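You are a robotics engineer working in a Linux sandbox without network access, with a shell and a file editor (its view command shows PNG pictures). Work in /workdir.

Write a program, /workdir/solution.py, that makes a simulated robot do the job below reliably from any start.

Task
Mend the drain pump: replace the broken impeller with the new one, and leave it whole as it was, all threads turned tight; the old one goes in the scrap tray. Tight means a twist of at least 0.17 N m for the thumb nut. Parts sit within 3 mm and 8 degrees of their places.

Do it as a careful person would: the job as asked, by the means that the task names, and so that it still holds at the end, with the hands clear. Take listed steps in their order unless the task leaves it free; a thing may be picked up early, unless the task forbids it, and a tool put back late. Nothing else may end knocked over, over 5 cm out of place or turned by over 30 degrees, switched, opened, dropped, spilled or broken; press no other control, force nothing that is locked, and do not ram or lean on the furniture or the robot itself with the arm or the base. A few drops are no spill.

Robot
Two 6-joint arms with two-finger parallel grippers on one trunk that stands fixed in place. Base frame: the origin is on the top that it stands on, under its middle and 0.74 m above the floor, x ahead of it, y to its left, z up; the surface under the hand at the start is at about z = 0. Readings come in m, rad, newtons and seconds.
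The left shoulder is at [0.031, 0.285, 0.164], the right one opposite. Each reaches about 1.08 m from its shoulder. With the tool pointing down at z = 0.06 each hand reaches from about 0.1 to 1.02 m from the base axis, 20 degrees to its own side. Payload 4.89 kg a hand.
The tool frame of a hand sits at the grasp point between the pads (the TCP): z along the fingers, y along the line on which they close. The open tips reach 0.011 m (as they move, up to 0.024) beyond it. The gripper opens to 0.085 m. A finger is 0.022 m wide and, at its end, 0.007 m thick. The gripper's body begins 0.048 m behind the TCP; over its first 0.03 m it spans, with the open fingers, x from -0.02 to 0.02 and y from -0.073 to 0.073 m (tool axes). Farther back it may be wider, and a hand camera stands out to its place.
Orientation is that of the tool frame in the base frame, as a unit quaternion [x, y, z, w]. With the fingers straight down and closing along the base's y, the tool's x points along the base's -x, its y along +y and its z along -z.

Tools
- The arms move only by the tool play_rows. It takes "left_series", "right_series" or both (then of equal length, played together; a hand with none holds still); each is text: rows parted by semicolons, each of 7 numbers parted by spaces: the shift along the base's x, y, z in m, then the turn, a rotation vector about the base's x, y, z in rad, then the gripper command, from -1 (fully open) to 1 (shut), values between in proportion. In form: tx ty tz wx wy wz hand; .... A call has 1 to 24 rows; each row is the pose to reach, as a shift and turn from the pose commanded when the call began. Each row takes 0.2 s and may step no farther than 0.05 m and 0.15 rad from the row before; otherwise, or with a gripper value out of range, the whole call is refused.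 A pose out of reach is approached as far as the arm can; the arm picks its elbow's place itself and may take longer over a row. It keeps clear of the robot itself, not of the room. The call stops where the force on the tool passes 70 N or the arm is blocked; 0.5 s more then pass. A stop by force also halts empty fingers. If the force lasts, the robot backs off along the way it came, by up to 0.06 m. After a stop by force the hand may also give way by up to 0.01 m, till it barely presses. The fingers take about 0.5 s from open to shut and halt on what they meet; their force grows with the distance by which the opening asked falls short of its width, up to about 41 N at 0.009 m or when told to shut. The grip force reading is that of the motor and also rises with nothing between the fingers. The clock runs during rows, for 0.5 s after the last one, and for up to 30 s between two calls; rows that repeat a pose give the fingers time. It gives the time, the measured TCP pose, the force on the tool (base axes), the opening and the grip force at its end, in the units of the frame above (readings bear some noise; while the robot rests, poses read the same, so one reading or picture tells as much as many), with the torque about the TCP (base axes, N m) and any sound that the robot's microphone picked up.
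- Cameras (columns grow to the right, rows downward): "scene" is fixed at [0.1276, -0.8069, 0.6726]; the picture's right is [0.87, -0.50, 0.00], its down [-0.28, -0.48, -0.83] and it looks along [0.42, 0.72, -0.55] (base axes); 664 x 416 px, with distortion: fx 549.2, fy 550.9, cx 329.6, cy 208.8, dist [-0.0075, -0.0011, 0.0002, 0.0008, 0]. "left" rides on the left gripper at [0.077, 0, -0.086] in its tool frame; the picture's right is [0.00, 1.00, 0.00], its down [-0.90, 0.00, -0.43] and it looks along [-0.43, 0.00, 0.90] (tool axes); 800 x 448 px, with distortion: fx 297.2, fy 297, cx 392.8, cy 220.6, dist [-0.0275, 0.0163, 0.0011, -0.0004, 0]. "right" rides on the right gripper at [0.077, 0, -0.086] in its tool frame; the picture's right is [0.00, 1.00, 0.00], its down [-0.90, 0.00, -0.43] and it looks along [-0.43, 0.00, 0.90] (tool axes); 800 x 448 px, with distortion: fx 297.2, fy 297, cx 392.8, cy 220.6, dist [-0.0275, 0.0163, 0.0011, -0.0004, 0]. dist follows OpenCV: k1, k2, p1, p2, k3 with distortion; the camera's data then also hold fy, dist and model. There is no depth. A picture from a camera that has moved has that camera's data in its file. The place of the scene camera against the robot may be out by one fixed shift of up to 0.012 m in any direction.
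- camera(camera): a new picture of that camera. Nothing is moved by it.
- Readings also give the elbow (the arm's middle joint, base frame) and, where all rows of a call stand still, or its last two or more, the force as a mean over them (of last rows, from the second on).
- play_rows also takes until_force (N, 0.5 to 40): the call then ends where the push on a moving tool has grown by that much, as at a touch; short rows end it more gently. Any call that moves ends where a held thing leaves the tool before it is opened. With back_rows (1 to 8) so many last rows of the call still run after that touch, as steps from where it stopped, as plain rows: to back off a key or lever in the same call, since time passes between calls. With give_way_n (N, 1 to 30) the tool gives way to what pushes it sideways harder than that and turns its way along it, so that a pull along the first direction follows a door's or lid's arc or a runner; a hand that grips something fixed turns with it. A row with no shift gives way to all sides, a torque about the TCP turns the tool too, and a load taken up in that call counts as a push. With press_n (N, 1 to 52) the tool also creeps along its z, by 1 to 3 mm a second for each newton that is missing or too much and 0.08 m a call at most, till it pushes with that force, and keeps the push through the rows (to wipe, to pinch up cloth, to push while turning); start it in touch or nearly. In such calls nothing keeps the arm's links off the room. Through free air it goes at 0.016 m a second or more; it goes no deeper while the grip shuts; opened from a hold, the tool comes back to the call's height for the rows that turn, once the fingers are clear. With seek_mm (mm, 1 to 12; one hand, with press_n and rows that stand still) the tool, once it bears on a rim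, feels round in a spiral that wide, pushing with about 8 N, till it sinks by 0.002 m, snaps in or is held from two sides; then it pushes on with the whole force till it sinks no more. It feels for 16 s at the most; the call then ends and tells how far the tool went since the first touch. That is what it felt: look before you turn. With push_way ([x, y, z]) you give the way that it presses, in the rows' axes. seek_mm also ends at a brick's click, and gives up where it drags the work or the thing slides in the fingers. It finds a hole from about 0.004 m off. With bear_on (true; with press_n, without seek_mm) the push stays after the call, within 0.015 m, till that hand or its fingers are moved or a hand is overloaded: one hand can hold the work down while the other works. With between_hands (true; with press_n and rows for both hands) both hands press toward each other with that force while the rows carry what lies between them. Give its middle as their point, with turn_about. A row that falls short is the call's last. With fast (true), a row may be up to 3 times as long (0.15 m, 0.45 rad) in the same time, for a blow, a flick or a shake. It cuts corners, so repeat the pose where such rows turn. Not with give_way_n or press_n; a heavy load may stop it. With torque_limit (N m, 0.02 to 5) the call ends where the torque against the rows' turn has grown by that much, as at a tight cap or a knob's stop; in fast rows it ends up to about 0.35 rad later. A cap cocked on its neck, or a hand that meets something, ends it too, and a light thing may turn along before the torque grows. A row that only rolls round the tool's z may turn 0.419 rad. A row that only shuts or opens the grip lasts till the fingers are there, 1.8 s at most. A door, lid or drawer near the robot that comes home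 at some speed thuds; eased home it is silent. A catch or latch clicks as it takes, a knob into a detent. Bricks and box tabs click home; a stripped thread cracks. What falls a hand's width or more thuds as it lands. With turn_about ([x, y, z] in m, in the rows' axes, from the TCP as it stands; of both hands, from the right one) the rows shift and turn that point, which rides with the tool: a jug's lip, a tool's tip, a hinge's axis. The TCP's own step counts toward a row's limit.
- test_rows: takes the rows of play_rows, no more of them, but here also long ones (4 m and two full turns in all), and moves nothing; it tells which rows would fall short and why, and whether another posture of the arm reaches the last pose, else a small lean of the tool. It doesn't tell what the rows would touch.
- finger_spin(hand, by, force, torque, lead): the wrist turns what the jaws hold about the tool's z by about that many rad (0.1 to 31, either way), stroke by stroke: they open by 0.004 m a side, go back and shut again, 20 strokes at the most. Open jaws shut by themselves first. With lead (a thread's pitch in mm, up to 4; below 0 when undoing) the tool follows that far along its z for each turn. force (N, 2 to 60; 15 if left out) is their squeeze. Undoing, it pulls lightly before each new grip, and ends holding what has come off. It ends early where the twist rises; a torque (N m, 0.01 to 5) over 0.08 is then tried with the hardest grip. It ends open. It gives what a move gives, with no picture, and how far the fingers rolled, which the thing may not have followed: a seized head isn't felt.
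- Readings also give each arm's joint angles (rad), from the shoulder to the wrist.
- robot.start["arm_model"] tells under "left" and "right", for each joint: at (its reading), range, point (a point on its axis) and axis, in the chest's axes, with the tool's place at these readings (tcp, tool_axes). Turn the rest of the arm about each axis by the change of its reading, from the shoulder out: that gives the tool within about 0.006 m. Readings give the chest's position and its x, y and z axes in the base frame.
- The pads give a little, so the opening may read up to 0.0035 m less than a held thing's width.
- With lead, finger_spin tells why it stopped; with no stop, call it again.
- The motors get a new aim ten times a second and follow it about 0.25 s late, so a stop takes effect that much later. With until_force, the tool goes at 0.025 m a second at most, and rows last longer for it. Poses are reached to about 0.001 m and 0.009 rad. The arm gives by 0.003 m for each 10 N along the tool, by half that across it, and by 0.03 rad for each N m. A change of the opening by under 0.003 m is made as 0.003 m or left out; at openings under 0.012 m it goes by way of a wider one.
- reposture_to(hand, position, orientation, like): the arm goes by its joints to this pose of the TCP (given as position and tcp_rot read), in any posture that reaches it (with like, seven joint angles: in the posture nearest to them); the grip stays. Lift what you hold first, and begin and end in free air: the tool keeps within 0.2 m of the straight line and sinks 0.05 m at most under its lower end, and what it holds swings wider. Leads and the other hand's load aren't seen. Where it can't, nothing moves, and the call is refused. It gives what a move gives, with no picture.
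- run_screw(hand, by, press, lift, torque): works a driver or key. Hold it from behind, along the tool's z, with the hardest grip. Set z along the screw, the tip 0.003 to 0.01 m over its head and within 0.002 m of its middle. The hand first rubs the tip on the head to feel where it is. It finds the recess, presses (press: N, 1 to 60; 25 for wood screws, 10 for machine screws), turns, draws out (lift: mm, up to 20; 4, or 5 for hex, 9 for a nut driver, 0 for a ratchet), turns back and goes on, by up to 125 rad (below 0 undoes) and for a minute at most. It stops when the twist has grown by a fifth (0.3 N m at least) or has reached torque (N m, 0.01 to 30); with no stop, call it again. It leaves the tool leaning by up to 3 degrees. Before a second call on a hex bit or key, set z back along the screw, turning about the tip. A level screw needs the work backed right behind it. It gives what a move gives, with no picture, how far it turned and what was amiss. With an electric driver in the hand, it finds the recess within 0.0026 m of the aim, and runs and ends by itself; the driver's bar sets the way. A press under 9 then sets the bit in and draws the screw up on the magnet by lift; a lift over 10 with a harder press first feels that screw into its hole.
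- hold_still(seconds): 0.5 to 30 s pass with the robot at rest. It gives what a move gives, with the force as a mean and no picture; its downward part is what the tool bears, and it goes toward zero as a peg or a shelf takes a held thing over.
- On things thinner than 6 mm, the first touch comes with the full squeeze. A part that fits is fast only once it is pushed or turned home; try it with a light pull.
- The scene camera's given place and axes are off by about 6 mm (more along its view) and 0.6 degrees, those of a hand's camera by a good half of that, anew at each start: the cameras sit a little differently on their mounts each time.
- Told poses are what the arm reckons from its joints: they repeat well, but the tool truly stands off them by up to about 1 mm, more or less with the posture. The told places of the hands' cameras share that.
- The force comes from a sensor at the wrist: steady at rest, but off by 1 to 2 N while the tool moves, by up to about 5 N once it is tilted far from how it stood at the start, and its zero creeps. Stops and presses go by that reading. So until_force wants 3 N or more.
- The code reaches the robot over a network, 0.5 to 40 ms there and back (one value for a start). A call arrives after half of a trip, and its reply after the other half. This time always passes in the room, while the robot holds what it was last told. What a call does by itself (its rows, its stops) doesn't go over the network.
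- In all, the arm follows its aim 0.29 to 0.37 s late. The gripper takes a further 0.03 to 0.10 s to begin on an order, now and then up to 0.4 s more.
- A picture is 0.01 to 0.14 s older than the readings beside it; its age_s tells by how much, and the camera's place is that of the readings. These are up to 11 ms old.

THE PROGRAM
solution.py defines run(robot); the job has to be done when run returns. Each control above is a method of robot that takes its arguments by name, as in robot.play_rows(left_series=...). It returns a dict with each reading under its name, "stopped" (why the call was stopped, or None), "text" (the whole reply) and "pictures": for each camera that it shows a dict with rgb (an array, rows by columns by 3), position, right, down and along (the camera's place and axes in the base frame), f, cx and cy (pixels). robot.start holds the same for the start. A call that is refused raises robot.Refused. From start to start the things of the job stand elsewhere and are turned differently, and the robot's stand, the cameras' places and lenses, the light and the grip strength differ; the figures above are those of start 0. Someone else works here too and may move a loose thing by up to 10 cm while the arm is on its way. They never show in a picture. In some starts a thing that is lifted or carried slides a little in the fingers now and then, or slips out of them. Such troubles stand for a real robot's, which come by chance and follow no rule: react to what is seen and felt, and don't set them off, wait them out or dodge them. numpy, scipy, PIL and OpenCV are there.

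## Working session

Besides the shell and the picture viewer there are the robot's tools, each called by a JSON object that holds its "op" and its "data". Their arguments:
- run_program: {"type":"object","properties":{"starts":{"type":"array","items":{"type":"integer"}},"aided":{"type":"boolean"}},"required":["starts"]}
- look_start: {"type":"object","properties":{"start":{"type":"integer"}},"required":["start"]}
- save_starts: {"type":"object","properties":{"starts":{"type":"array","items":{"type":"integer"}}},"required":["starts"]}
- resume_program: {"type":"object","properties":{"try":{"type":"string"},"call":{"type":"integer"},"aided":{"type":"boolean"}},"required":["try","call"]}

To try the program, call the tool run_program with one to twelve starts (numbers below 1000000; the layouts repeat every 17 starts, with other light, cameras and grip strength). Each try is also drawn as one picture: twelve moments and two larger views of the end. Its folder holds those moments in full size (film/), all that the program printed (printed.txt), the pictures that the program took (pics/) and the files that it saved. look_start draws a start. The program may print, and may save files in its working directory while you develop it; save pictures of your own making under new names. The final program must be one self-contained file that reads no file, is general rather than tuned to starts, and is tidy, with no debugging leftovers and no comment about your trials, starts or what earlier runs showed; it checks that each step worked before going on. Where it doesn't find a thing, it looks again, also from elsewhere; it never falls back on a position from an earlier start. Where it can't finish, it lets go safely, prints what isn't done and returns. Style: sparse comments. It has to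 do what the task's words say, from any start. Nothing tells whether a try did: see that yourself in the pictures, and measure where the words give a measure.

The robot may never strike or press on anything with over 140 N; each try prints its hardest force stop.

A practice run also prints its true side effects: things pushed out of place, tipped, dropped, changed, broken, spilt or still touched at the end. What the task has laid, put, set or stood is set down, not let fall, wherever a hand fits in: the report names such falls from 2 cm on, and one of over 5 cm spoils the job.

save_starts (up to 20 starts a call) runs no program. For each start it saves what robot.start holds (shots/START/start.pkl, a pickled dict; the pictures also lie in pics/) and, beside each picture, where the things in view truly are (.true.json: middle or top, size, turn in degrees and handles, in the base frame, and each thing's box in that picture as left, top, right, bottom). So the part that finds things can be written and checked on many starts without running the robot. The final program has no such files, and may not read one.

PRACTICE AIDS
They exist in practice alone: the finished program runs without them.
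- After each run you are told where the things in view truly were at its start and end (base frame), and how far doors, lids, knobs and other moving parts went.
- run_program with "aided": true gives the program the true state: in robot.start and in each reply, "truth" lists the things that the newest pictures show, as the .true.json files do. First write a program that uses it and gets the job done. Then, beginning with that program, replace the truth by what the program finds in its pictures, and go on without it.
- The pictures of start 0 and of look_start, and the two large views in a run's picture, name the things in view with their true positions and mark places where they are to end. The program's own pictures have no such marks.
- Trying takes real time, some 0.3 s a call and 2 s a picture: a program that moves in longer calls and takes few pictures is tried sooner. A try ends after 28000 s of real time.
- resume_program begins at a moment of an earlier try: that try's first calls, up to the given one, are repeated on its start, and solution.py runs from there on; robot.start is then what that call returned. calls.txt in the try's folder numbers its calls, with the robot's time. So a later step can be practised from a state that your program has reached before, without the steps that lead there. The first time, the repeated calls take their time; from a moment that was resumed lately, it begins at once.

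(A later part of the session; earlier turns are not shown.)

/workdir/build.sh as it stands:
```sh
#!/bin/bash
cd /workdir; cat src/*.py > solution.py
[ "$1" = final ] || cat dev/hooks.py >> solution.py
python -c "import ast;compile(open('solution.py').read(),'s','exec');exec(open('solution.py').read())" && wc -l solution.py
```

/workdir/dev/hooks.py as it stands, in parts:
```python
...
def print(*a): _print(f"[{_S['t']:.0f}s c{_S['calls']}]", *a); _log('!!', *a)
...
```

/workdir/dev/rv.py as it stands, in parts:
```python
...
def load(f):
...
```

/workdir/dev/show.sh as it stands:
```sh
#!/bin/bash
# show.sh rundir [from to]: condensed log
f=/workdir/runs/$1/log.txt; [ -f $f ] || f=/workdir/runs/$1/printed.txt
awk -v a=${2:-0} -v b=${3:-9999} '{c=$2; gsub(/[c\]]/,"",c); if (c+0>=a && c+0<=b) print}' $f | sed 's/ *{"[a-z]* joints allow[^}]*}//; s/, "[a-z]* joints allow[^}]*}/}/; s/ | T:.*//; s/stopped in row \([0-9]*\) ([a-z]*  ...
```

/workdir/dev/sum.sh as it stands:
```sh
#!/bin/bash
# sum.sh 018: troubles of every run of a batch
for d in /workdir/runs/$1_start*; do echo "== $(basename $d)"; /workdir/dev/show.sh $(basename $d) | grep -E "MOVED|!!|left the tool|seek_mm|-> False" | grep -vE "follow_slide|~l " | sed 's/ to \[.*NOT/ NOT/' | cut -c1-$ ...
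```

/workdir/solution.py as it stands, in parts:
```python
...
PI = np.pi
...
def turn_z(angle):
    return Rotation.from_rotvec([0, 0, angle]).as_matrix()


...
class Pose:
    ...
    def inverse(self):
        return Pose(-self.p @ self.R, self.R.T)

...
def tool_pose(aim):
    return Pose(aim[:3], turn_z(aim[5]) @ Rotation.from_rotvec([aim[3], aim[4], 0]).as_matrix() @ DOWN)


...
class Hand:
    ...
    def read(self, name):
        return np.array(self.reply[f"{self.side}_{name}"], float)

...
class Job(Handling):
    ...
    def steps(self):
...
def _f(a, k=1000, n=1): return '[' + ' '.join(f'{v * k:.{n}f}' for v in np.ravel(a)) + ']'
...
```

```bash
cd /workdir && cat > dev/moves.py <<'E'
import sys, glob, pickle, numpy as np
for d in sorted(glob.glob(f'/workdir/runs/{sys.argv[1]}_start*')):
    out=[]
    seen=set()
    for f in sorted(glob.glob(d+'/v*.pkl')):
        v=pickle.load(open(f,'rb'))
        for n,t in v['parts'].items():
            if v['held'] and v['held'][0]==n or (len(t)>3 and t[3]): continue
            key={'housing':'pump housing'}.get(n, 'thumb nut' if 'nut' in n else n)
            T=[np.array(x['centre']) for x in v.get('truth') or [] if x['name']==key and 'centre' in x]
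            if key=='thumb nut' and len(T)<2 or not T: continue
            e=min(np.linalg.norm((x-t[0])[:2]) for x in T)
            if e>0.025 and (n,round(e,2)) not in seen: seen.add((n,round(e,2))); out.append(f'{f[-8:-4]} {n} off {e*1000:.0f}')
    print(d.split('/')[-1], out)
E
python dev/moves.py 024; python dev/moves.py 023;  python dev/moves.py 018; dev/sum.sh 018 150 5
```

```text
024_start1 []
024_start11 []
024_start13 []
024_start2 []
024_start3 []
024_start6 []
024_start7 []
024_start9 []
023_start4 []
023_start8 []
018_start0 []
018_start1 ['v031 new impeller off 65', 'v032 new impeller off 84']
018_start2 ['v031 new impeller off 65', 'v032 new impeller off 84']
018_start3 ['v061 left thumb nut off 73']
018_start4 []
018_start6 []
018_start7 ['v057 left thumb nut off 85']
018_start8 ['v013 right thumb nut off 56']
== 018_start0
[365s c196]   ~r n=6 {'press_n': 10, 'seek_mm': 3} NOT r6 it sank and bears again, or is held from two sides; the commanded pose is now t {'the right 
[750s c455] !! The pump is mended.
== 018_start1
[300s c143]   ~r n=3  NOT r3 the held thing left the tool; the commanded pose is now the measured one 
[349s c175]  MOVED new impeller [0.329, 0.071, 0.022] -> [0.269, 0.042, 0.022] 134.0 0
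[349s c175]  = spot new impeller -> False sup [0.39, 0.16, 0.25, 0.16, 0.22, 0.12, 0.07] [327.6 69.1 7.6] yaw 43.5 tilt 0.0
[351s c177]  MOVED new impeller [0.269, 0.042, 0.022] -> [0.251, 0.034, 0.022] 136.0 0
[374s c193]   ~r n=6 {'press_n': 10, 'seek_mm': 3} NOT r6 it sank and bears again, or is held from two sides; the commanded pose is now t {'the right 
== 018_start2
[341s c173]  MOVED new impeller [0.407, 0.197, 0.022] -> [0.459, 0.16, 0.022] 64.0 0
[341s c173]  = spot new impeller -> False sup [0.13, 0.13, 0.14, 0.21, 0.14, 0.11, 0.04] [406.5 198.3 8.7] yaw 55.4 tilt 0.0
[343s c175]  MOVED new impeller [0.459, 0.16, 0.022] -> [0.474, 0.149, 0.022] 67.0 0
[363s c191]   ~r n=6 {'press_n': 10, 'seek_mm': 3} NOT r6 it sank and bears again, or is held from two sides; the commanded pose is now t {'the right 
[453s c258]  ~r n=6 {'press_n': 10, 'seek_mm': 3} NOT r6 it sank and bears again, or is held from two sides; the commanded pose is now t {'the right t
== 018_start3
[318s c162]  ~r n=13  NOT r10 the held thing left the tool; the commanded pose is now the measured one {'heard': 'thud'}
[318s c162] !! Trying again: the broken impeller slipped from the fingers.
[373s c204]   ~r n=6 {'press_n': 10, 'seek_mm': 3} NOT r6 it sank and bears again, or is held from two sides; the commanded pose is now t {'the right 
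[743s c456] !! The pump is mended.
== 018_start4
[364s c188]   ~r n=6 {'press_n': 10, 'seek_mm': 3} NOT r6 it sank and bears again, or is held from two sides; the commanded pose is now t {'the right 
[460s c260]  ~r n=6 {'press_n': 10, 'seek_mm': 3} NOT r6 it sank and bears again, or is held from two sides; the commanded pose is now t {'the right t
[645s c350]   = sits left thumb nut -> False sup [0.36] [392.5 -15.7 107.3] yaw -0.1 tilt 0.0
[648s c354]   = sits left thumb nut -> False sup [0.32] [392.6 -15.8 107.3] yaw -0.1 tilt 0.0
[651s c358]   = sits left thumb nut -> False sup [0.32] [392.7 -16.2 107.3] yaw -0.1 tilt 0.0
== 018_start6
[278s c135]  = spot left thumb nut -> False sup [0.85, 0.28, 0.33, 0.83, 0.28, 0.29, 0.85] [264.5 -29.4 8.9] yaw 0.2 tilt 0.0
[297s c143]   ~r n=3  NOT r3 the held thing left the tool; the commanded pose is now the measured one 
[526s c291]  = spot left thumb nut -> False sup [0.82, 0.24, 0.43, 0.29, 0.39, 0.25, 0.82] [264.5 -29.4 8.9] yaw 0.2 tilt 0.0
[533s c297]  = spot left thumb nut -> False sup [0.83, 0.37, 0.24, 0.27, 0.26, 0.45, 0.83] [262.9 -28.7 8.9] yaw -0.0 tilt 0.0
[540s c303]  = spot left thumb nut -> False sup [0.84, 0.33, 0.29, 0.23, 0.42, 0.3, 0.84] [263.1 -28.5 8.9] yaw -0.0 tilt 0.0
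== 018_start7
[551s c292]  = spot left thumb nut -> False sup [0.21, 0.15, 0.13, 0.21, 0.13, 0.11, 0.05] [264.2 -26.6 8.8] yaw -0.0 tilt 0.0
[778s c445] !! The pump is mended.
== 018_start8
[121s c51]  ~r n=3  NOT r3 the held thing left the tool; the commanded pose is now the measured one 
[121s c51] !! Trying again: the right thumb nut slipped from the fingers.
[130s c57]  = spot right thumb nut -> False sup [0.37, 0.3, 0.25, 0.22, 0.25, 0.29, 0.1] [441.3 -156.2 8.6] yaw -0.0 tilt 0.0
[141s c63]  = spot right thumb nut -> False sup [0.35, 0.28, 0.23, 0.3, 0.23, 0.29, 0.1] [441.3 -156.4 8.6] yaw -0.0 tilt 0.0
[153s c69]  = spot right thumb nut -> False sup [0.39, 0.28, 0.31, 0.23, 0.31, 0.33, 0.11] [441.1 -156.1 8.6] yaw -0.0 tilt 0.0
```

```bash
cd /workdir && cat > dev/inject.py <<'E'

# ======== injected troubles (development only)
_rng = None
def _R(job):
    global _rng
    if _rng is None:
        _rng = np.random.default_rng([SEED, int(job.robot.start['pictures']['right']['rgb'].sum()) % 100000])
    return _rng
_I = dict(job=None, left=None, drops=0, seen=set())
_hold = Job.hold
def hold(self, part):
    _hold(self, part); r = _R(self); _I['job'] = self
    _I['left'] = None
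    if _I['drops'] < MAX_DROPS and any(w in part.name for w in WHICH) and r.random() < P_DROP:
        _I['left'] = r.uniform(*WAY); _I['z0'] = self.hand.aim[2]
Job.hold = hold
_play2 = Hand.play
def play(self, steps, **o):
    job = _I['job']
    if job and self.side == 'right' and job.held and _I['left'] is not None and not o and not job.held.seated:
        last = self.aim
        for k, (aim, opening) in enumerate(steps):
            _I['left'] -= np.linalg.norm((aim - last)[:3]); last = aim
            if _I['left'] < 0:
                _I['left'] = None; _I['drops'] += 1
                print('INJECT drop', job.held.name, _f(job.pump.inverse()((tool_pose(aim) @ job.held.in_hand).p)))
                _play2(self, steps[:k + 1] + [(aim, job.held.pinch.width + 0.012)] * 3)
                _play2(self, [(aim, 0.0)] * 2)
                return False
    return _play2(self, steps, **o)
Hand.play = play
_grasp = Job.grasp
def grasp(self, part):
    r = _R(self)
    if not part.seated and not part.lost and r.random() < P_MOVE:
        a = r.uniform(0, 2 * PI)
        p = part.pose.p + 0.09 * turn_z(a)[:, 0]
        q = self.pump.inverse()(p)
        if -0.17 < q[0] < 0.1 and np.hypot(*q[:2]) > 0.1:
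            part.pose = Pose(p, turn_z(r.uniform(-0.2, 0.2)) @ part.pose.R); print('INJECT belief', part.name, _f(p))
    return _grasp(self, part)
Job.grasp = grasp
E
cat > dev/inj.sh <<'E'
#!/bin/bash
# inj.sh SEED P_DROP MAX_DROPS P_MOVE "WHICH list" "(lo,hi)"
cd /workdir; ./build.sh; echo "SEED, P_DROP, MAX_DROPS, P_MOVE, WHICH, WAY = $1, $2, $3, $4, $5, $6" >> solution.py; cat dev/inject.py >> solution.py
python -c "exec(open('solution.py').read())"
E
chmod +x dev/inj.sh; dev/inj.sh 1 0.3 3 0.3 "['nut','impeller','housing','plate']" "(0.0,0.25)"; dev/show.sh 024_start1 0 330 | grep -E "> carry" -A3 | cut -c1-150 | sed 's/ err.*//' | head -50
```

```text
1523 solution.py
[116s c47]  > carry 
[117s c48]   ~r n=2  to [393.6 -125.3 170.8] [0.0 0.0 0.0]
[120s c49]   ~r n=11  to [263.5 -104.6 74.4] [-0.3 -0.1 10.0]
[120s c50]  HELD thumb nut [-0.8 0.2 18.9] tilt 0 yaw 175.0
--
[208s c84]  > carry 
[209s c85]   ~r n=2  to [393.6 -13.3 170.8] [0.0 0.0 0.0]
[212s c86]   ~r n=10  to [264.1 -30.2 89.1] [0.2 -0.0 10.5]
[212s c87]  HELD thumb nut [-0.1 -0.3 19.6] tilt 0 yaw 174.0
--
[235s c103]  > carry 
[236s c104]   ~r n=2  to [392.7 -68.4 172.1] [0.0 0.0 89.8]
[240s c105]   ~r n=18  to [303.1 195.8 71.5] [-0.2 -0.3 90.1]
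[240s c106]  HELD clamp plate [0.6 0.0 16.5] tilt 0 yaw -90.0
--
[262s c122]  > carry 
[264s c123]   ~r n=3  to [392.8 -68.9 196.9] [0.0 0.0 0.3]
[267s c124]   ~r n=14  to [283.3 -224.6 111.4] [0.1 -0.0 -0.1]
[267s c125]  HELD pump housing [17.1 -0.2 31.5] tilt 0 yaw -90.0
--
[323s c162]  > carry 
[325s c163]   ~r n=3  to [393.0 -68.8 172.8] [0.0 0.0 89.9]
[328s c164]   ~r n=15  to [431.4 -290.1 88.3] [0.0 0.0 0.0]
[328s c165]  HELD broken impeller [0.4 0.0 27.9] tilt 0 yaw -180.0
--
[350s c182]   > carry 
[352s c183]    ~r n=3  to [328.6 71.6 87.8] [0.0 0.0 -91.4]
[356s c184]    ~r n=21  to [392.8 -68.4 141.6] [-0.1 0.1 45.5]
[356s c185]   HELD new impeller [-0.5 0.2 28.0] tilt 0 yaw -90.0
--
[383s c204]  > carry 
[385s c205]   ~r n=3  to [283.4 -223.9 111.8] [0.0 0.0 0.4]
[388s c206]   ~r n=14  to [393.8 -68.9 197.2] [-0.0 -0.2 -0.1]
[388s c207]  HELD pump housing [18.6 -0.0 31.3] tilt 0 yaw -90.0
--
[408s c222]  > carry 
[409s c223]   ~r n=3  to [302.9 195.6 71.4] [0.0 0.0 89.8]
[414s c224]   ~r n=18  to [393.7 -68.1 171.6] [0.1 0.2 89.4]
[414s c225]  HELD clamp plate [0.4 -0.4 17.4] tilt 0 yaw -90.0
--
[435s c240]   > carry 
[436s c241]    ~r n=3  to [263.8 -103.2 74.2] [0.0 0.0 -0.0]
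[439s c242]    ~r n=11  to [393.2 -125.0 172.3] [-0.3 0.1 10.1]
[439s c243]   HELD thumb nut [-0.6 0.1 18.9] tilt 0 yaw -175.0
--
[534s c288]   > carry 
[535s c289]    ~r n=3  to [264.1 -28.6 74.4] [0.0 0.0 -0.0]
[538s c290]    ~r n=11  to [392.6 -13.1 170.8] [0.0 0.0 9.9]
[538s c291]   HELD thumb nut [-1.0 -0.0 19.1] tilt 0 yaw -176.0
```

{"op": "run_program", "data": {"starts": [0,5,10,12,14,15], "aided": true}}

```text
start 0: the program ran to its end; ended at 980 s after 393 calls; force stops 0; side effects: none; picture: runs/025_start0/film.png
truly, at the start (base frame, m): pump housing middle [0.376, -0.07, 0.104], turned -90.0 degrees; clamp plate middle [0.394, -0.07, 0.111], turned -90.0 degrees; new impeller middle [0.389, 0.116, 0.022], turned -21.0 degrees; thumb nut middle [0.394, -0.014, 0.117], turned -90.0 degrees; thumb nut middle [0.394, -0.126, 0.117], turned -90.0 degrees; scrap tray top [0.434, -0.29, 0.013], turned -90.0 degrees; pump leaflet middle [0.631, -0.095, 0.133], turned -89.0 degrees; pump motor middle [0.391, -0.07, 0.066], turned -90.0 degrees; pump board middle [0.364, -0.07, 0.009], turned -90.0 degrees; scrap tray middle [0.434, -0.29, 0.022], turned -90.0 degrees
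truly, at the end (base frame, m): pump housing middle [0.287, -0.169, 0.032], turned -57.0 degrees; clamp plate middle [0.264, 0.091, 0.016], turned -90.0 degrees; new impeller middle [0.394, -0.069, 0.086], turned 90.0 degrees; thumb nut middle [0.265, -0.029, 0.017], turned 172.0 degrees; thumb nut middle [0.263, -0.104, 0.017], turned 176.0 degrees; broken impeller middle [0.431, -0.289, 0.026], turned 179.0 degrees; scrap tray top [0.434, -0.29, 0.013], turned -90.0 degrees; pump motor middle [0.391, -0.069, 0.066], turned -90.0 degrees; pump board middle [0.364, -0.07, 0.009], turned -90.0 degrees; pump leaflet middle [0.631, -0.095, 0.133], turned -89.0 degrees; scrap tray middle [0.434, -0.29, 0.022], turned -90.0 degrees
[212s c86] INJECT drop left thumb nut [-130.0 40.0 40.0]
[215s c88] Trying again: the left thumb nut slipped from the fingers.
[420s c223] INJECT belief housing [321.4 -306.4 8.5]
[434s c234] INJECT drop housing [-33.1 -46.4 123.5]
[438s c236] Trying again: the housing slipped from the fingers.
[978s c392] Stopped: the housing could not be gripped. Not done: put back the housing; put back the plate; screw on the thumb nuts; tighten the thumb nuts; check the whole pump.

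start 5: the program ran to its end; ended at 2647 s after 733 calls; force stops 0; side effects: none; picture: runs/025_start5/film.png
truly, at the start (base frame, m): pump housing middle [0.376, -0.07, 0.104], turned -90.0 degrees; clamp plate middle [0.394, -0.07, 0.111], turned -90.0 degrees; new impeller middle [0.346, 0.043, 0.022], turned -144.0 degrees; thumb nut middle [0.394, -0.014, 0.117], turned -90.0 degrees; thumb nut middle [0.394, -0.126, 0.117], turned -90.0 degrees; scrap tray top [0.434, -0.29, 0.013], turned -90.0 degrees; pump leaflet middle [0.634, -0.084, 0.133], turned -90.0 degrees; pump motor middle [0.391, -0.07, 0.066], turned -90.0 degrees; scrap tray middle [0.434, -0.29, 0.022], turned -90.0 degrees; pump board middle [0.364, -0.07, 0.009], turned -90.0 degrees
truly, at the end (base frame, m): pump housing middle [0.232, -0.191, 0.03], turned 79.0 degrees; clamp plate middle [0.265, 0.088, 0.016], turned -90.0 degrees; new impeller middle [0.346, 0.043, 0.022], turned -144.0 degrees; thumb nut middle [0.264, -0.032, 0.017], turned 174.0 degrees; thumb nut middle [0.264, -0.105, 0.017], turned 173.0 degrees; broken impeller middle [0.395, -0.071, 0.086], turned -91.0 degrees; scrap tray top [0.434, -0.29, 0.013], turned -90.0 degrees; scrap tray middle [0.434, -0.29, 0.022], turned -90.0 degrees; teal t-shirt middle [0.195, -0.587, 0.032], its own corners (two of the hem, then the upper outer ends) [[0.199, -0.666, 0.001], [0.191, -0.594, 0.001], [0.293, -0.538, 0.001], [0.118, -0.642, 0.001]], the middle of its top edge [0.217, -0.503, 0.005], 21% lying open
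[267s c122] INJECT drop housing [-32.7 -47.4 123.5]
[271s c124] Trying again: the housing slipped from the fingers.
[732s c258] Trying again: the hand did not get there.
[919s c302] Trying again: the hand did not get there.
[1108s c346] Trying again: the hand did not get there.
[1295s c390] Trying again: the hand did not get there.
[1475s c434] Trying again: the hand did not get there.
[1684s c491] Trying again: the hand did not get there.
[1858s c535] Trying again: the hand did not get there.
[2039s c579] Trying again: the hand did not get there.
[2283s c644] Trying again: the hand did not get there.
[2463s c688] Trying again: the hand did not get there.
[2645s c732] Stopped: the hand did not get there. Not done: take off the plate and the housing; put the broken impeller in the tray; press on the new impeller; put back the housing; put back the plate; screw on the thumb nuts; tighten the thumb nuts; check the whole pump.

start 10: the program ran to its end; ended at 757 s after 295 calls; force stops 0; side effects: none; picture: runs/025_start10/film.png
truly, at the start (base frame, m): pump housing middle [0.376, -0.07, 0.104], turned -90.0 degrees; clamp plate middle [0.394, -0.07, 0.111], turned -90.0 degrees; new impeller middle [0.357, 0.075, 0.022], turned -81.0 degrees; thumb nut middle [0.394, -0.014, 0.117], turned -90.0 degrees; thumb nut middle [0.394, -0.126, 0.117], turned -90.0 degrees; broken impeller middle [0.394, -0.07, 0.086], turned -90.0 degrees; scrap tray top [0.434, -0.29, 0.013], turned -90.0 degrees; pump leaflet middle [0.632, -0.07, 0.133], turned -90.0 degrees; pump motor middle [0.391, -0.07, 0.066], turned -90.0 degrees; pump board middle [0.364, -0.07, 0.009], turned -90.0 degrees; scrap tray middle [0.434, -0.29, 0.022], turned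 -90.0 degrees
truly, at the end (base frame, m): pump housing middle [0.376, -0.07, 0.104], turned -90.0 degrees; clamp plate middle [0.394, -0.07, 0.112], turned -89.0 degrees; new impeller middle [0.357, 0.075, 0.022], turned -81.0 degrees; thumb nut middle [0.394, -0.014, 0.117], turned -90.0 degrees; broken impeller middle [0.394, -0.07, 0.086], turned -90.0 degrees; scrap tray top [0.434, -0.29, 0.013], turned -90.0 degrees; pump motor middle [0.391, -0.07, 0.066], turned -90.0 degrees; pump board middle [0.364, -0.07, 0.009], turned -90.0 degrees; pump leaflet middle [0.632, -0.07, 0.133], turned -90.0 degrees; scrap tray middle [0.434, -0.29, 0.022], turned -90.0 degrees
[121s c48] INJECT drop right thumb nut [-17.2 -52.7 135.2]
[124s c50] Trying again: the right thumb nut slipped from the fingers.
[275s c107] Trying again: the hand did not get there.
[756s c294] Stopped: the right thumb nut could not be gripped. Not done: take off the thumb nuts; take off the plate and the housing; put the broken impeller in the tray; press on the new impeller; put back the housing; put back the plate; screw on the thumb nuts; tighten the thumb nuts; check the whole pump.

start 12: the program ran to its end; ended at 864 s after 431 calls; force stops 0; side effects: none; picture: runs/025_start12/film.png
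truly, at the start (base frame, m): pump housing middle [0.376, -0.07, 0.104], turned -90.0 degrees; clamp plate middle [0.394, -0.07, 0.111], turned -90.0 degrees; new impeller middle [0.415, 0.182, 0.022], turned -103.0 degrees; thumb nut middle [0.394, -0.014, 0.117], turned -90.0 degrees; thumb nut middle [0.394, -0.126, 0.117], turned -90.0 degrees; scrap tray top [0.438, -0.208, 0.013], turned -168.0 degrees; pump leaflet middle [0.632, -0.047, 0.133], turned -90.0 degrees; pump motor middle [0.391, -0.07, 0.066], turned -90.0 degrees; scrap tray middle [0.438, -0.208, 0.022], turned -168.0 degrees; pump board middle [0.364, -0.07, 0.009], turned -90.0 degrees
truly, at the end (base frame, m): pump housing middle [0.377, -0.071, 0.104], turned -90.0 degrees; clamp plate middle [0.395, -0.071, 0.112], turned -90.0 degrees; new impeller middle [0.394, -0.07, 0.086], turned 0.0 degrees; thumb nut middle [0.264, -0.031, 0.017], turned 174.0 degrees; thumb nut middle [0.277, -0.115, 0.022], turned 73.0 degrees; broken impeller middle [0.439, -0.209, 0.026], turned -91.0 degrees; scrap tray top [0.438, -0.208, 0.013], turned -168.0 degrees; pump motor middle [0.391, -0.07, 0.066], turned -90.0 degrees; pump board middle [0.364, -0.07, 0.009], turned -90.0 degrees; scrap tray middle [0.438, -0.208, 0.022], turned -168.0 degrees; pump leaflet middle [0.632, -0.047, 0.133], turned -90.0 degrees
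[342s c181] INJECT drop new impeller [15.6 164.6 51.3]
[346s c183] Trying again: the new impeller slipped from the fingers.
[391s c204] INJECT drop new impeller [13.4 165.7 21.0]
[394s c206] Trying again: the new impeller slipped from the fingers.
[521s c287] INJECT drop right thumb nut [0.0 -56.0 134.8]
[526s c289] Trying again: the right thumb nut slipped from the fingers.
[862s c430] Stopped: the right thumb nut could not be gripped. Not done: screw on the thumb nuts; tighten the thumb nuts; check the whole pump.

start 14: the program ran to its end; ended at 1115 s after 630 calls; force stops 0; side effects: none; picture: runs/025_start14/film.png
truly, at the start (base frame, m): pump housing middle [0.376, -0.07, 0.104], turned -90.0 degrees; clamp plate middle [0.394, -0.07, 0.111], turned -90.0 degrees; new impeller middle [0.343, 0.045, 0.022], turned -155.0 degrees; thumb nut middle [0.394, -0.014, 0.117], turned -90.0 degrees; thumb nut middle [0.394, -0.126, 0.117], turned -90.0 degrees; scrap tray top [0.434, -0.29, 0.013], turned -90.0 degrees; pump leaflet middle [0.632, -0.07, 0.133], turned -90.0 degrees; pump motor middle [0.391, -0.07, 0.066], turned -90.0 degrees; scrap tray middle [0.434, -0.29, 0.022], turned -90.0 degrees; pump board middle [0.364, -0.07, 0.009], turned -90.0 degrees
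truly, at the end (base frame, m): pump housing middle [0.374, -0.068, 0.104], turned -90.0 degrees; clamp plate middle [0.392, -0.068, 0.111], turned -90.0 degrees; new impeller middle [0.393, -0.069, 0.086], turned -90.0 degrees; thumb nut middle [0.393, -0.013, 0.117], turned -104.0 degrees; thumb nut middle [0.393, -0.125, 0.117], turned 78.0 degrees; broken impeller middle [0.43, -0.29, 0.026], turned 179.0 degrees; scrap tray top [0.434, -0.289, 0.013], turned -90.0 degrees; pump motor middle [0.39, -0.069, 0.066], turned -90.0 degrees; pump board middle [0.364, -0.069, 0.009], turned -90.0 degrees; pump leaflet middle [0.632, -0.07, 0.133], turned -90.0 degrees; scrap tray middle [0.434, -0.289, 0.022], turned -90.0 degrees
[553s c299] INJECT drop left thumb nut [-111.9 41.1 97.1]
[556s c301] Trying again: the left thumb nut slipped from the fingers.
[649s c345] Trying again: the left thumb nut needs a better grip.
[698s c373] Trying again: the left thumb nut needs a better grip.
[752s c402] Trying again: the left thumb nut needs a better grip.
[752s c402] INJECT belief left thumb nut [307.6 -121.7 9.7]
[768s c414] INJECT drop left thumb nut [-56.0 42.5 134.8]
[772s c416] Trying again: the left thumb nut slipped from the fingers.
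[825s c444] Trying again: the left thumb nut needs a better grip.
[840s c455] INJECT drop left thumb nut [-93.0 44.3 93.3]
[844s c457] Trying again: the left thumb nut slipped from the fingers.
[1113s c629] The pump is mended.

start 15: the program ran to its end; ended at 612 s after 263 calls; force stops 0; side effects: none; picture: runs/025_start15/film.png
truly, at the start (base frame, m): pump housing middle [0.376, -0.07, 0.104], turned -90.0 degrees; clamp plate middle [0.394, -0.07, 0.111], turned -90.0 degrees; new impeller middle [0.381, 0.109, 0.022], turned 104.0 degrees; thumb nut middle [0.394, -0.014, 0.117], turned -90.0 degrees; thumb nut middle [0.394, -0.126, 0.117], turned -90.0 degrees; scrap tray top [0.388, -0.218, 0.013], turned -100.0 degrees; pump leaflet middle [0.632, -0.07, 0.133], turned -90.0 degrees; pump motor middle [0.391, -0.07, 0.066], turned -90.0 degrees; pump board middle [0.364, -0.07, 0.009], turned -90.0 degrees
truly, at the end (base frame, m): pump housing middle [0.377, -0.069, 0.104], turned -90.0 degrees; clamp plate middle [0.395, -0.069, 0.112], turned -90.0 degrees; new impeller middle [0.381, 0.109, 0.022], turned 104.0 degrees; thumb nut middle [0.269, -0.008, 0.017], turned -142.0 degrees; thumb nut middle [0.264, -0.105, 0.017], turned 177.0 degrees; scrap tray top [0.388, -0.218, 0.013], turned -100.0 degrees; pump motor middle [0.392, -0.069, 0.066], turned -90.0 degrees; pump board middle [0.364, -0.07, 0.009], turned -90.0 degrees; scrap tray middle [0.388, -0.218, 0.022], turned -100.0 degrees; pump leaflet middle [0.632, -0.07, 0.133], turned -90.0 degrees
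[210s c85] INJECT drop left thumb nut [-111.3 42.4 95.8]
[214s c87] Trying again: the left thumb nut slipped from the fingers.
[255s c108] INJECT drop left thumb nut [-122.4 40.3 38.1]
[258s c110] Trying again: the left thumb nut slipped from the fingers.
[609s c262] Stopped: the left thumb nut could not be gripped. Not done: take off the thumb nuts; take off the plate and the housing; put the broken impeller in the tray; press on the new impeller; put back the housing; put back the plate; screw on the thumb nuts; tighten the thumb nuts; check the whole pump.
```

```bash
cd /workdir; dev/show.sh 025_start15 108 165 | cut -c1-230 | sed 's/ err \[[^]]*\] \[[^]]*\]//' | grep -v "LOOK" | head -70
```

```text
[255s c108]   ~r n=3  to [280.9 -29.3 75.2] [0.0 0.0 -0.0] F[0.6 0.5 -1.3] Mz 0.0 gap 24.8  
[255s c108]   !! INJECT drop left thumb nut [-122.4 40.3 38.1]
[256s c109]   ~r n=4  to [273.4 -29.7 75.2] [0.1 0.2 5.3] F[0.7 0.5 0.1] Mz 0.01 gap 36.4  
[258s c110]   ~r n=2  to [273.4 -29.7 75.2] [0.1 0.2 5.3] F[0.7 0.4 0.2] Mz 0.01 gap 0.0  
[258s c110] !! Trying again: the left thumb nut slipped from the fingers.
[258s c110] > grasp left thumb nut
[258s c110]  > search left thumb nut
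[259s c111]   ~r n=5  to [273.4 -29.7 229.0] [0.1 0.2 5.3] F[0.8 0.2 -0.2] Mz 0.0 gap 0.0  
[263s c112]   ~r n=14  to [273.6 31.0 229.0] [0.0 0.0 -90.0] F[0.6 0.0 -0.2] Mz 0.01 gap 0.0  
[266s c114]   ~r n=13  to [240.0 -29.0 229.0] [0.0 0.0 0.0] F[0.7 1.1 -0.2] Mz 0.02 gap 0.0  
[269s c116]   ~r n=13  to [273.6 -89.0 229.0] [0.0 0.0 90.0] F[-0.3 1.0 0.2] Mz 0.02 gap 0.0  
[272s c118]   ~r n=10  to [327.8 -54.7 229.0] [0.0 0.0 154.7] F[-0.3 -0.3 -0.3] Mz 0.02 gap 0.0  
[272s c119]   = hunt left thumb nut -> True sup [0.77, 0.71, 0.6, 0.59, 0.52, 0.48, 0.48, 0.48] [270.0 -8.1 23.7] yaw 7.6 tilt 179.8
[272s c119]  = plan_grip left thumb nut ->  sup [] [270.0 -8.1 33.8] [0.1 0.2 7.6] in part [0.0 0.0 -10.1] w 0.024800000000000003
[288s c120]  ~r n=21  to [270.0 -8.1 229.0] [0.0 0.0 7.6] F[0.6 0.0 0.0] Mz 0.0 gap 0.0  
[288s c121]  ~r n=2  to [270.0 -8.1 209.0] [0.0 0.0 7.6] F[0.3 0.2 0.3] Mz 0.02 gap 0.0  
[288s c122]  = spot left thumb nut -> True sup [0.72, 0.69] [267.9 -8.2 9.0] yaw 0.0 tilt 0.0
[288s c122]  = plan_grip left thumb nut ->  sup [] [267.9 -8.2 36.5] [0.0 0.0 0.0] in part [0.0 0.0 27.5] w 0.024800000000000003
[290s c123]  ~r n=2  to [267.9 -8.2 209.0] [0.0 0.0 0.0] F[0.5 0.5 0.1] Mz 0.01 gap 0.0  
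[292s c124]  ~r n=5  to [267.9 -8.2 60.3] [0.0 0.0 0.0] F[-0.3 0.3 0.1] Mz 0.03 gap 34.0  
[292s c125]  = spot left thumb nut -> False sup [0.45, 0.45] [267.9 -8.2 9.0] yaw 0.0 tilt 0.0
[292s c125]  > search left thumb nut
[294s c126]   ~r n=6  to [267.9 -8.2 229.0] [0.0 0.0 0.0] F[0.5 0.6 -0.8] Mz 0.01 gap 34.0  
[297s c127]   ~r n=13  to [267.9 51.8 229.0] [0.0 0.0 -90.0] F[0.1 -0.1 -0.1] Mz 0.0 gap 34.0  
[300s c129]   ~r n=13  to [240.0 -8.2 229.0] [0.0 0.0 0.0] F[0.5 0.5 0.1] Mz 0.02 gap 34.0  
[303s c131]   ~r n=13  to [267.9 -68.2 229.0] [0.0 0.0 90.0] F[-0.3 1.1 -0.5] Mz 0.01 gap 34.0  
[306s c133]   ~r n=10  to [322.2 -33.8 229.0] [0.0 0.0 154.7] F[0.3 0.3 -0.3] Mz 0.01 gap 34.0  
[306s c134]   = hunt left thumb nut -> True sup [0.77, 0.72, 0.6, 0.58, 0.54, 0.51, 0.48, 0.47] [269.9 -8.4 25.0] yaw 7.6 tilt 180.0
[306s c134]  = plan_grip left thumb nut ->  sup [] [268.5 1.8 34.4] [-0.0 50.0 97.6] in part [0.0 10.4 -9.4] w 0.024800000000000003
[319s c135]  ~r n=9  to [269.9 -8.4 229.0] [0.0 0.0 97.6] F[0.3 -0.1 -0.6] Mz 0.01 gap 34.0  
[320s c136]  ~r n=2  to [269.9 -8.4 209.0] [0.0 0.0 97.6] F[-0.1 0.2 0.4] Mz 0.03 gap 34.0  
[320s c137]  = spot left thumb nut -> True sup [0.73, 0.61] [270.1 -10.0 9.0] yaw 0.0 tilt 0.0
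[320s c137]  = plan_grip left thumb nut ->  sup [] [270.1 -10.0 36.5] [0.0 0.0 0.0] in part [0.0 0.0 27.5] w 0.024800000000000003
[324s c138]  ~r n=14  to [270.1 -10.0 209.0] [0.0 0.0 0.0] F[0.4 0.4 -0.1] Mz 0.03 gap 34.0  
[326s c139]  ~r n=5  to [270.1 -10.0 60.3] [0.0 0.0 0.0] F[0.5 0.6 0.6] Mz 0.02 gap 34.0  
[326s c140]  = spot left thumb nut -> False sup [0.45, 0.34] [270.1 -10.0 9.0] yaw 0.0 tilt 0.0
[326s c140]  > search left thumb nut
[328s c141]   ~r n=6  to [270.1 -10.0 229.0] [0.0 0.0 0.0] F[0.6 0.5 -0.6] Mz 0.01 gap 34.0  
[331s c142]   ~r n=13  to [270.1 50.0 229.0] [0.0 0.0 -90.0] F[0.6 0.1 -0.9] Mz 0.02 gap 34.0  
[334s c144]   ~r n=13  to [240.0 -10.0 229.0] [0.0 0.0 0.0] F[0.4 1.2 0.0] Mz 0.0 gap 34.0  
[338s c146]   ~r n=13  to [270.1 -70.0 229.0] [0.0 0.0 90.0] F[0.3 1.1 0.2] Mz 0.01 gap 34.0  
[340s c148]   ~r n=10  to [324.4 -35.6 229.0] [0.0 0.0 154.7] F[0.1 0.2 -0.2] Mz 0.0 gap 34.0  
[340s c149]   = hunt left thumb nut -> True sup [0.78, 0.72, 0.6, 0.59, 0.54, 0.53, 0.51, 0.49] [269.9 -8.2 23.6] yaw 7.6 tilt 179.4
[340s c149]  = plan_grip left thumb nut ->  sup [] [269.9 -8.1 33.7] [-0.0 -0.6 -82.4] in part [-0.0 -0.0 -10.1] w 0.024800000000000003
[356s c150]  ~r n=21  to [287.5 -17.1 229.0] [0.0 0.0 -5.9] F[0.7 0.5 -0.5] Mz 0.01 gap 34.0  
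[359s c151]  ~r n=11  to [269.9 -8.2 229.0] [0.0 0.0 -82.4] F[0.2 0.1 -0.4] Mz 0.01 gap 34.0  
[360s c152]  ~r n=2  to [269.9 -8.2 209.0] [0.0 0.0 -82.4] F[0.1 0.5 0.3] Mz 0.01 gap 34.0  
[360s c153]  = spot left thumb nut -> True sup [0.75, 0.72] [269.5 -6.0 9.0] yaw 0.0 tilt 0.0
[360s c153]  = plan_grip left thumb nut ->  sup [] [269.5 -6.0 36.5] [0.0 0.0 0.0] in part [0.0 0.0 27.5] w 0.024800000000000003
[363s c154]  ~r n=12  to [269.5 -6.0 209.0] [0.0 0.0 0.0] F[0.7 0.2 -0.4] Mz 0.02 gap 34.0  
[365s c155]  ~r n=5  to [269.5 -6.0 60.3] [0.0 0.0 0.0] F[0.6 0.2 0.5] Mz 0.02 gap 34.0  
[365s c156]  = spot left thumb nut -> False sup [0.45, 0.21, 0.34] [269.5 -6.0 9.0] yaw 0.0 tilt 0.0
[365s c156]  > search left thumb nut
[367s c157]   ~r n=6  to [269.5 -6.0 229.0] [0.0 0.0 0.0] F[0.3 0.5 -0.9] Mz 0.01 gap 34.0  
[370s c158]   ~r n=13  to [269.5 54.0 229.0] [0.0 0.0 -90.0] F[0.6 -0.2 -0.2] Mz 0.02 gap 34.0  
[374s c160]   ~r n=13  to [240.0 -6.0 229.0] [0.0 0.0 0.0] F[0.2 0.9 -0.2] Mz 0.02 gap 34.0  
[377s c162]   ~r n=13  to [269.5 -66.0 229.0] [0.0 0.0 90.0] F[0.0 1.5 -0.4] Mz 0.01 gap 34.0  
[380s c164]   ~r n=10  to [323.8 -31.6 229.0] [0.0 0.0 154.7] F[0.3 0.4 0.0] Mz 0.04 gap 34.0  
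[380s c165]   = hunt left thumb nut -> True sup [0.77, 0.71, 0.6, 0.59, 0.54, 0.5, 0.48, 0.48] [269.8 -8.2 23.8] yaw 7.6 tilt 179.3
[380s c165]  = plan_grip left thumb nut ->  sup [] [269.8 -8.1 33.9] [-0.7 0.1 7.6] in part [-0.0 0.0 -10.1] w 0.024800000000000003
```

```bash
cd /workdir && cat > dev/hi.sh <<'E'
#!/bin/bash
# hi.sh RUN from to [lines]: decisions only
/workdir/dev/show.sh $1 $2 $3 | grep -E "NOT|!!|= |HELD|until_force|> (park|insert|set_down|lift)" | sed 's/ err \[[^]]*\] \[[^]]*\]//; s/w 0.0248[0-9]*//; s/the commanded pose is now.*//; s/ ->  sup \[\]//; s/\(sup \[[0-9.]*, [0-9.]*, [0-9.]*\)[^]]*\]/\1]/; s/^\[[0-9]*s /[/; s/  */ /g' | cut -c1-${W:-170} | head -${4:-60}
E
chmod +x dev/hi.sh; echo == 12; dev/hi.sh 025_start12 287 340 22; echo == 10; dev/hi.sh 025_start10 48 135 30; echo == 0; dev/hi.sh 025_start0 234 300 22;  echo == 5; dev/hi.sh 025_start5 122 260 44
```

```text
== 12
[c287] !! INJECT drop right thumb nut [0.0 -56.0 134.8]
[c289] !! Trying again: the right thumb nut slipped from the fingers.
[c298] = measure_pump -> True sup [0.73] [394.2 -71.1 10.1] yaw 0.4 tilt 0.0 housing[0.3 -0.1 -0.0]0.0 clamp p[0.5 -0.2 -0.1]0.3 new imp[0.0 0.0 -0.0]-179.8
[c298] = hunt right thumb nut -> True sup [0.52, 0.5, 0.5] [272.4 -115.2 10.1] yaw 7.6 tilt 0.0
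[c298] = plan_grip right thumb nut [272.4 -115.2 37.6] [0.0 0.0 7.6] in part [0.0 0.0 27.5] 
[c301] = spot right thumb nut -> True sup [0.54, 0.55] [272.8 -115.3 10.1] yaw 7.6 tilt 0.0
[c301] = plan_grip right thumb nut [272.8 -115.3 37.6] [0.0 0.0 7.6] in part [0.0 0.0 27.5] 
[c303] = spot right thumb nut -> False sup [0.36, 0.23, 0.34] [272.8 -115.3 10.1] yaw 7.6 tilt 0.0
[c312] = hunt right thumb nut -> True sup [0.54, 0.53, 0.53] [267.1 -119.7 15.4] yaw 38.3 tilt 48.1
[c312] = plan_grip right thumb nut [275.3 -113.2 39.0] [0.0 8.1 38.4] in part [-10.6 0.0 23.6] 
[c315] = spot right thumb nut -> True sup [0.52, 0.42] [273.0 -114.7 10.1] yaw 0.0 tilt 0.0
[c315] = plan_grip right thumb nut [273.0 -114.7 37.6] [0.0 0.0 0.0] in part [0.0 0.0 27.5] 
[c318] = spot right thumb nut -> False sup [0.33, 0.21, 0.33] [273.0 -114.7 10.1] yaw 0.0 tilt 0.0
[c327] = hunt right thumb nut -> True sup [0.56, 0.53, 0.53] [274.6 -110.4 12.9] yaw -107.5 tilt 22.9
[c327] = plan_grip right thumb nut [271.4 -120.6 38.2] [0.0 -22.9 72.5] in part [0.0 0.0 27.5] 
[c330] = spot right thumb nut -> False sup [0.4, 0.45] [274.6 -110.4 12.9] yaw -107.5 tilt 22.9
[c340] = measure_pump -> True sup [0.68] [394.8 -70.8 10.1] yaw 0.2 tilt 0.0 housing[-0.2 -0.6 -0.1]-0.1 clamp p[-0.3 -0.6 -0.1]0.5 new imp[0.0 0.0 -0.0]-180.0
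[c340] = hunt right thumb nut -> True sup [0.56, 0.56, 0.56] [275.3 -110.7 12.9] yaw -115.6 tilt 22.9
[c340] = plan_grip right thumb nut [271.9 -117.9 39.1] [0.0 -12.9 64.4] in part [-2.9 0.0 27.2] 
== 10
[c48] !! INJECT drop right thumb nut [-17.2 -52.7 135.2]
[c50] !! Trying again: the right thumb nut slipped from the fingers.
[c59] = measure_pump -> True sup [0.7] [395.4 -69.6 8.9] yaw 0.5 tilt 0.0 housing[0.1 -0.3 -0.0]0.3 clamp p[-0.1 -0.2 -0.1]0.4 left th[0.0 0.0 -0.2]0.5
[c59] = hunt right thumb nut -> True sup [0.3, 0.53, 0.53] [395.0 -13.9 130.7] yaw -0.0 tilt 180.0
[c59] = plan_grip right thumb nut [387.9 -9.7 134.0] [0.0 -30.0 -30.0] in part [7.1 4.1 -3.3] 
[c63] = spot right thumb nut -> False sup [0.44] [395.0 -13.9 130.7] yaw -0.0 tilt 180.0
[c72] = measure_pump -> True sup [0.66] [395.4 -70.3 8.9] yaw 0.6 tilt 0.0 housing[0.2 -0.3 -0.0]0.5 clamp p[0.3 -0.1 0.1]0.6 left th[0.0 0.0 -0.0]0.6
[c72] = hunt right thumb nut -> False sup [] [395.0 -13.9 130.7] yaw -0.0 tilt 180.0
[c81] = measure_pump -> True sup [0.67] [395.5 -70.0 8.9] yaw 0.5 tilt 0.0 housing[0.1 -0.3 -0.1]0.1 clamp p[-0.0 -0.2 -0.2]0.5 left th[0.0 0.0 -0.3]0.5
[c81] = hunt right thumb nut -> False sup [0.39, 0.36, 0.35] [395.0 -13.9 130.7] yaw -0.0 tilt 180.0
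[c90] = hunt right thumb nut -> False sup [] [395.0 -13.9 130.7] yaw -0.0 tilt 180.0
[c99] = hunt right thumb nut -> False sup [0.44, 0.44, 0.42] [395.0 -13.9 130.7] yaw -0.0 tilt 180.0
[c107] ~r n=10 to [402.4 -445.7 228.9] [0.0 0.0 154.7] F[-0.3 -0.2 -0.2] Mz 0.0 gap 0.0 NOT None {'right hand out of reach, approached as far as the arm can': 'row 9 (row
[c107] !! Trying again: the hand did not get there.
[c116] = measure_pump -> True sup [0.65] [395.5 -70.2 8.9] yaw 0.6 tilt 0.0 housing[-0.1 -0.3 -0.1]0.5 clamp p[0.2 -0.0 -0.1]0.7 left th[0.0 0.0 -0.0]0.6
[c116] = hunt right thumb nut -> False sup [] [395.0 -13.9 130.7] yaw -0.0 tilt 180.0
[c125] = measure_pump -> True sup [0.68] [395.6 -70.0 8.9] yaw 0.5 tilt 0.0 housing[-0.1 -0.1 -0.1]0.4 clamp p[-0.1 -0.2 -0.3]0.6 left th[0.0 0.0 -0.4]0.5
[c125] = hunt right thumb nut -> False sup [0.39, 0.39, 0.34] [395.0 -13.9 130.7] yaw -0.0 tilt 180.0
[c134] = hunt right thumb nut -> False sup [] [395.0 -13.9 130.7] yaw -0.0 tilt 180.0
== 0
[c234] !! INJECT drop housing [-33.1 -46.4 123.5]
[c236] !! Trying again: the housing slipped from the fingers.
[c245] = measure_pump -> True sup [0.76] [393.7 -68.5 8.5] yaw -0.0 tilt 0.0 new imp[0.0 0.0 -0.0]-179.5
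[c245] = hunt housing -> True sup [0.51, 0.47, 0.42] [393.7 -68.3 38.4] yaw 91.3 tilt 0.0
[c245] = plan_grip housing [393.7 -68.3 103.5] [0.0 0.0 61.3] in part [0.0 0.0 65.0] w 0.032
[c248] = spot housing -> True sup [0.23, 0.11, 0.1] [393.8 -68.9 38.4] yaw 91.6 tilt 0.0
[c248] = plan_grip housing [393.8 -68.9 103.5] [0.0 0.0 61.6] in part [0.0 0.0 65.0] w 0.032
[c251] = spot housing -> False sup [0.08, 0.07, 0.16] [393.8 -68.9 38.4] yaw 91.6 tilt 0.0
[c260] = measure_pump -> True sup [0.76] [393.6 -68.7 8.5] yaw -0.0 tilt 0.0 new imp[0.0 0.0 -0.0]179.7
[c260] = hunt housing -> True sup [0.49, 0.47, 0.44] [393.5 -68.8 38.0] yaw 90.1 tilt 0.0
[c260] = plan_grip housing [393.5 -68.8 110.5] [0.0 0.0 60.1] in part [0.0 0.0 72.5] w 0.032
[c263] = spot housing -> True sup [0.24, 0.1, 0.08] [393.6 -69.1 38.0] yaw 91.7 tilt 0.0
[c263] = plan_grip housing [393.6 -69.1 110.5] [0.0 0.0 61.7] in part [0.0 0.0 72.5] w 0.032
[c266] = spot housing -> False sup [0.19, 0.08, 0.07] [393.6 -69.1 38.0] yaw 91.7 tilt 0.0
[c275] = measure_pump -> True sup [0.77] [393.6 -68.8 8.5] yaw 0.0 tilt 0.0 new imp[0.0 0.0 -0.0]179.5
[c275] = hunt housing -> True sup [0.5, 0.5, 0.46] [393.6 -68.8 38.2] yaw -90.1 tilt 0.0
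[c275] = plan_grip housing [393.6 -68.8 103.3] [0.0 0.0 -60.1] in part [0.0 0.0 65.0] w 0.032
[c279] = spot housing -> True sup [0.23, 0.11, 0.27] [393.7 -68.6 38.2] yaw -91.5 tilt 0.0
[c279] = plan_grip housing [393.7 -68.6 103.3] [0.0 0.0 -61.5] in part [0.0 0.0 65.0] w 0.032
[c282] = spot housing -> False sup [0.07, 0.16, 0.1] [393.7 -68.6 38.2] yaw -91.5 tilt 0.0
[c291] = measure_pump -> True sup [0.75] [393.6 -68.7 8.5] yaw -0.0 tilt 0.0 new imp[0.0 0.0 -0.0]179.4
[c291] = hunt housing -> True sup [0.49, 0.48, 0.45] [393.6 -68.6 38.2] yaw -90.0 tilt 0.0
== 5
[c122] !! INJECT drop housing [-32.7 -47.4 123.5]
[c124] !! Trying again: the housing slipped from the fingers.
[c133] = measure_pump -> True sup [0.69] [395.0 -70.3 8.9] yaw 0.5 tilt 0.0 
[c133] = hunt housing -> True sup [0.51, 0.49, 0.4] [395.1 -70.2 38.5] yaw -91.3 tilt 0.0
[c133] = plan_grip housing [395.1 -70.2 103.5] [0.0 0.0 -76.3] in part [0.0 0.0 65.0] w 0.032
[c137] = spot housing -> True sup [0.15, 0.13, 0.19] [395.3 -70.7 38.5] yaw -90.7 tilt 0.0
[c137] = plan_grip housing [395.3 -70.7 103.5] [0.0 0.0 -75.7] in part [0.0 0.0 65.0] w 0.032
[c140] = spot housing -> False sup [0.15, 0.1, 0.14] [395.3 -70.7 38.5] yaw -90.7 tilt 0.0
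[c149] = measure_pump -> True sup [0.7] [395.0 -70.7 8.9] yaw 0.2 tilt 0.0 
[c149] = hunt housing -> True sup [0.49, 0.48, 0.45] [395.0 -70.7 37.7] yaw 90.6 tilt 0.0
[c149] = plan_grip housing [395.0 -70.7 102.8] [0.0 0.0 75.6] in part [0.0 0.0 65.0] w 0.032
[c152] = spot housing -> True sup [0.22, 0.13, 0.12] [395.1 -70.9 37.7] yaw 91.0 tilt 0.0
[c152] = plan_grip housing [395.1 -70.9 102.8] [0.0 0.0 76.0] in part [0.0 0.0 65.0] w 0.032
[c155] = spot housing -> False sup [0.1, 0.13, 0.32] [395.1 -70.9 37.7] yaw 91.0 tilt 0.0
[c165] = measure_pump -> True sup [0.72] [395.1 -70.6 8.9] yaw 0.2 tilt 0.0 
[c165] = hunt housing -> True sup [0.49, 0.44, 0.44] [395.1 -70.5 37.6] yaw 90.3 tilt 0.0
[c165] = plan_grip housing [395.1 -70.5 102.6] [0.0 0.0 75.4] in part [0.0 0.0 65.0] w 0.032
[c168] = spot housing -> True sup [0.22, 0.13, 0.12] [395.1 -70.7 37.6] yaw 90.9 tilt 0.0
[c168] = plan_grip housing [395.1 -70.7 102.6] [0.0 0.0 75.9] in part [0.0 0.0 65.0] w 0.032
[c171] = spot housing -> True sup [0.1, 0.13, 0.26] [395.4 -69.9 37.6] yaw 90.9 tilt 0.0
[c173] ~r n=8 {'until_force': 6} to [395.4 -69.9 102.6] [0.0 0.0 75.9] F[-0.2 0.6 0.1] Mz 0.02 gap 48.4 
[c186] = measure_pump -> True sup [0.7] [395.0 -70.5 8.9] yaw 0.1 tilt 0.0 
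[c186] = hunt housing -> True sup [0.48, 0.46, 0.44] [395.0 -70.4 37.8] yaw 90.8 tilt 0.0
[c186] = plan_grip housing [395.0 -70.4 102.8] [0.0 0.0 120.8] in part [0.0 0.0 65.0] w 0.032
[c189] = spot housing -> True sup [0.13, 0.31, 0.23] [395.1 -70.4 37.8] yaw 88.5 tilt 0.0
[c189] = plan_grip housing [395.1 -70.4 102.8] [0.0 0.0 118.5] in part [0.0 0.0 65.0] w 0.032
[c192] = spot housing -> False sup [0.1, 0.29, 0.23] [395.1 -70.4 37.8] yaw 88.5 tilt 0.0
[c202] = measure_pump -> True sup [0.7] [394.9 -70.6 8.9] yaw 0.0 tilt 0.0 
[c202] = hunt housing -> True sup [0.51, 0.5, 0.46] [395.0 -70.5 38.0] yaw -89.9 tilt 0.0
[c202] = plan_grip housing [395.0 -70.5 103.0] [0.0 0.0 -74.9] in part [0.0 0.0 65.0] w 0.032
[c206] = spot housing -> True sup [0.15, 0.14, 0.2] [394.9 -70.5 38.0] yaw -90.8 tilt 0.0
[c206] = plan_grip housing [394.9 -70.5 103.0] [0.0 0.0 -75.8] in part [0.0 0.0 65.0] w 0.032
[c209] = spot housing -> True sup [0.14, 0.1, 0.34] [395.3 -71.0 38.0] yaw -90.6 tilt 0.0
[c211] ~r n=8 {'until_force': 6} to [395.3 -71.0 103.0] [0.0 0.0 -75.6] F[0.5 -0.4 0.2] Mz 0.01 gap 48.4 
[c223] = measure_pump -> True sup [0.7] [395.1 -70.6 8.9] yaw 0.2 tilt 0.0 
[c223] = hunt housing -> False sup [0.5, 0.49, 0.44] [395.3 -71.0 38.0] yaw -90.6 tilt 0.0
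[c232] = measure_pump -> True sup [0.72] [395.2 -70.3 8.9] yaw 0.2 tilt 0.0 
[c232] = hunt housing -> False sup [0.5, 0.5, 0.38] [395.3 -71.0 38.0] yaw -90.6 tilt 0.0
[c241] = hunt housing -> False sup [0.17, 0.18, 0.17] [395.3 -71.0 38.0] yaw -90.6 tilt 0.0
[c250] = hunt housing -> False sup [0.45, 0.44, 0.38] [395.3 -71.0 38.0] yaw -90.6 tilt 0.0
[c258] ~r n=10 to [399.5 -446.3 228.9] [0.0 0.0 154.7] F[-0.3 0.1 0.4] Mz 0.0 gap 48.4 NOT None {'right hand out of reach, approached as far as the arm can': 'row 9 (row 
[c258] !! Trying again: the hand did not get there.
```

```bash
cd /workdir && cat dev/mont.py; for r in "025_start12 290 299" "025_start10 51 60" "025_start0 237 246" "025_start5 125 134" "025_start15 111 120"; do set -- $r; echo $1 $(dev/show.sh $1 $2 $3 | grep -o "LOOK v[0-9]*" | cut -c6-); done; grep -h "LOOK" runs/025_start12/log.txt | tail -1 | tr ';' '\n' | grep nut; grep -h "LOOK" runs/025_start0/log.txt | tail -1 | tr ';' '\n' | grep hous;  grep -h "LOOK" runs/025_start5/log.txt | tr ';' '\n' | grep hous | tail -1; grep -h "LOOK" runs/025_start10/log.txt | tail -60| tr ';' '\n' | grep nut | sort | uniq -c
```

```text
import sys
from PIL import Image
# usage: mont.py out cols scale file[:l,t,r,b] ...
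out,cols,sc=sys.argv[1],int(sys.argv[2]),float(sys.argv[3])
ims=[]
for a in sys.argv[4:]:
    f,*c=a.split(':'); im=Image.open(f).convert('RGB')
    if c: im=im.crop(tuple(int(v) for v in c[0].split(',')))
    ims.append(im.resize((int(im.width*sc),int(im.height*sc)),Image.BICUBIC))
w=max(i.width for i in ims);h=max(i.height for i in ims)
W=Image.new('RGB',(w*cols,h*((len(ims)+cols-1)//cols)))
for k,i in enumerate(ims): W.paste(i,(w*(k%cols),h*(k//cols)))
W.save(out)
025_start12 v062 v063 v064 v065
025_start10 v011 v012 v013 v014
025_start0 v046 v047 v048 v049
025_start5 v023 v024 v025 v026
025_start15 v022 v023 v024 v025
 thumb nut [264 -31 17] 174.0/0
 thumb nut [277 -115 22] 73.0/90
[978s c392]  LOOK v105 | T: pump housing [287 -169 32] -57.0/124
[2643s c731]   LOOK v272 | T: pump housing [232 -191 30] 79.0/123
     60  thumb nut [394 -14 117] -90.0/0
     60  thumb nut [57 -17 13] 1.0/90
```

```bash
cd /workdir && R=runs; python dev/mont.py /tmp/m.png 3 0.62 $R/025_start12/v06{2,3,4}.png $R/025_start10/v01{1,2,3}.png $R/025_start0/v04{6,7,8}.png $R/025_start5/v02{3,4,5}.png
```

```text
(no output)
```

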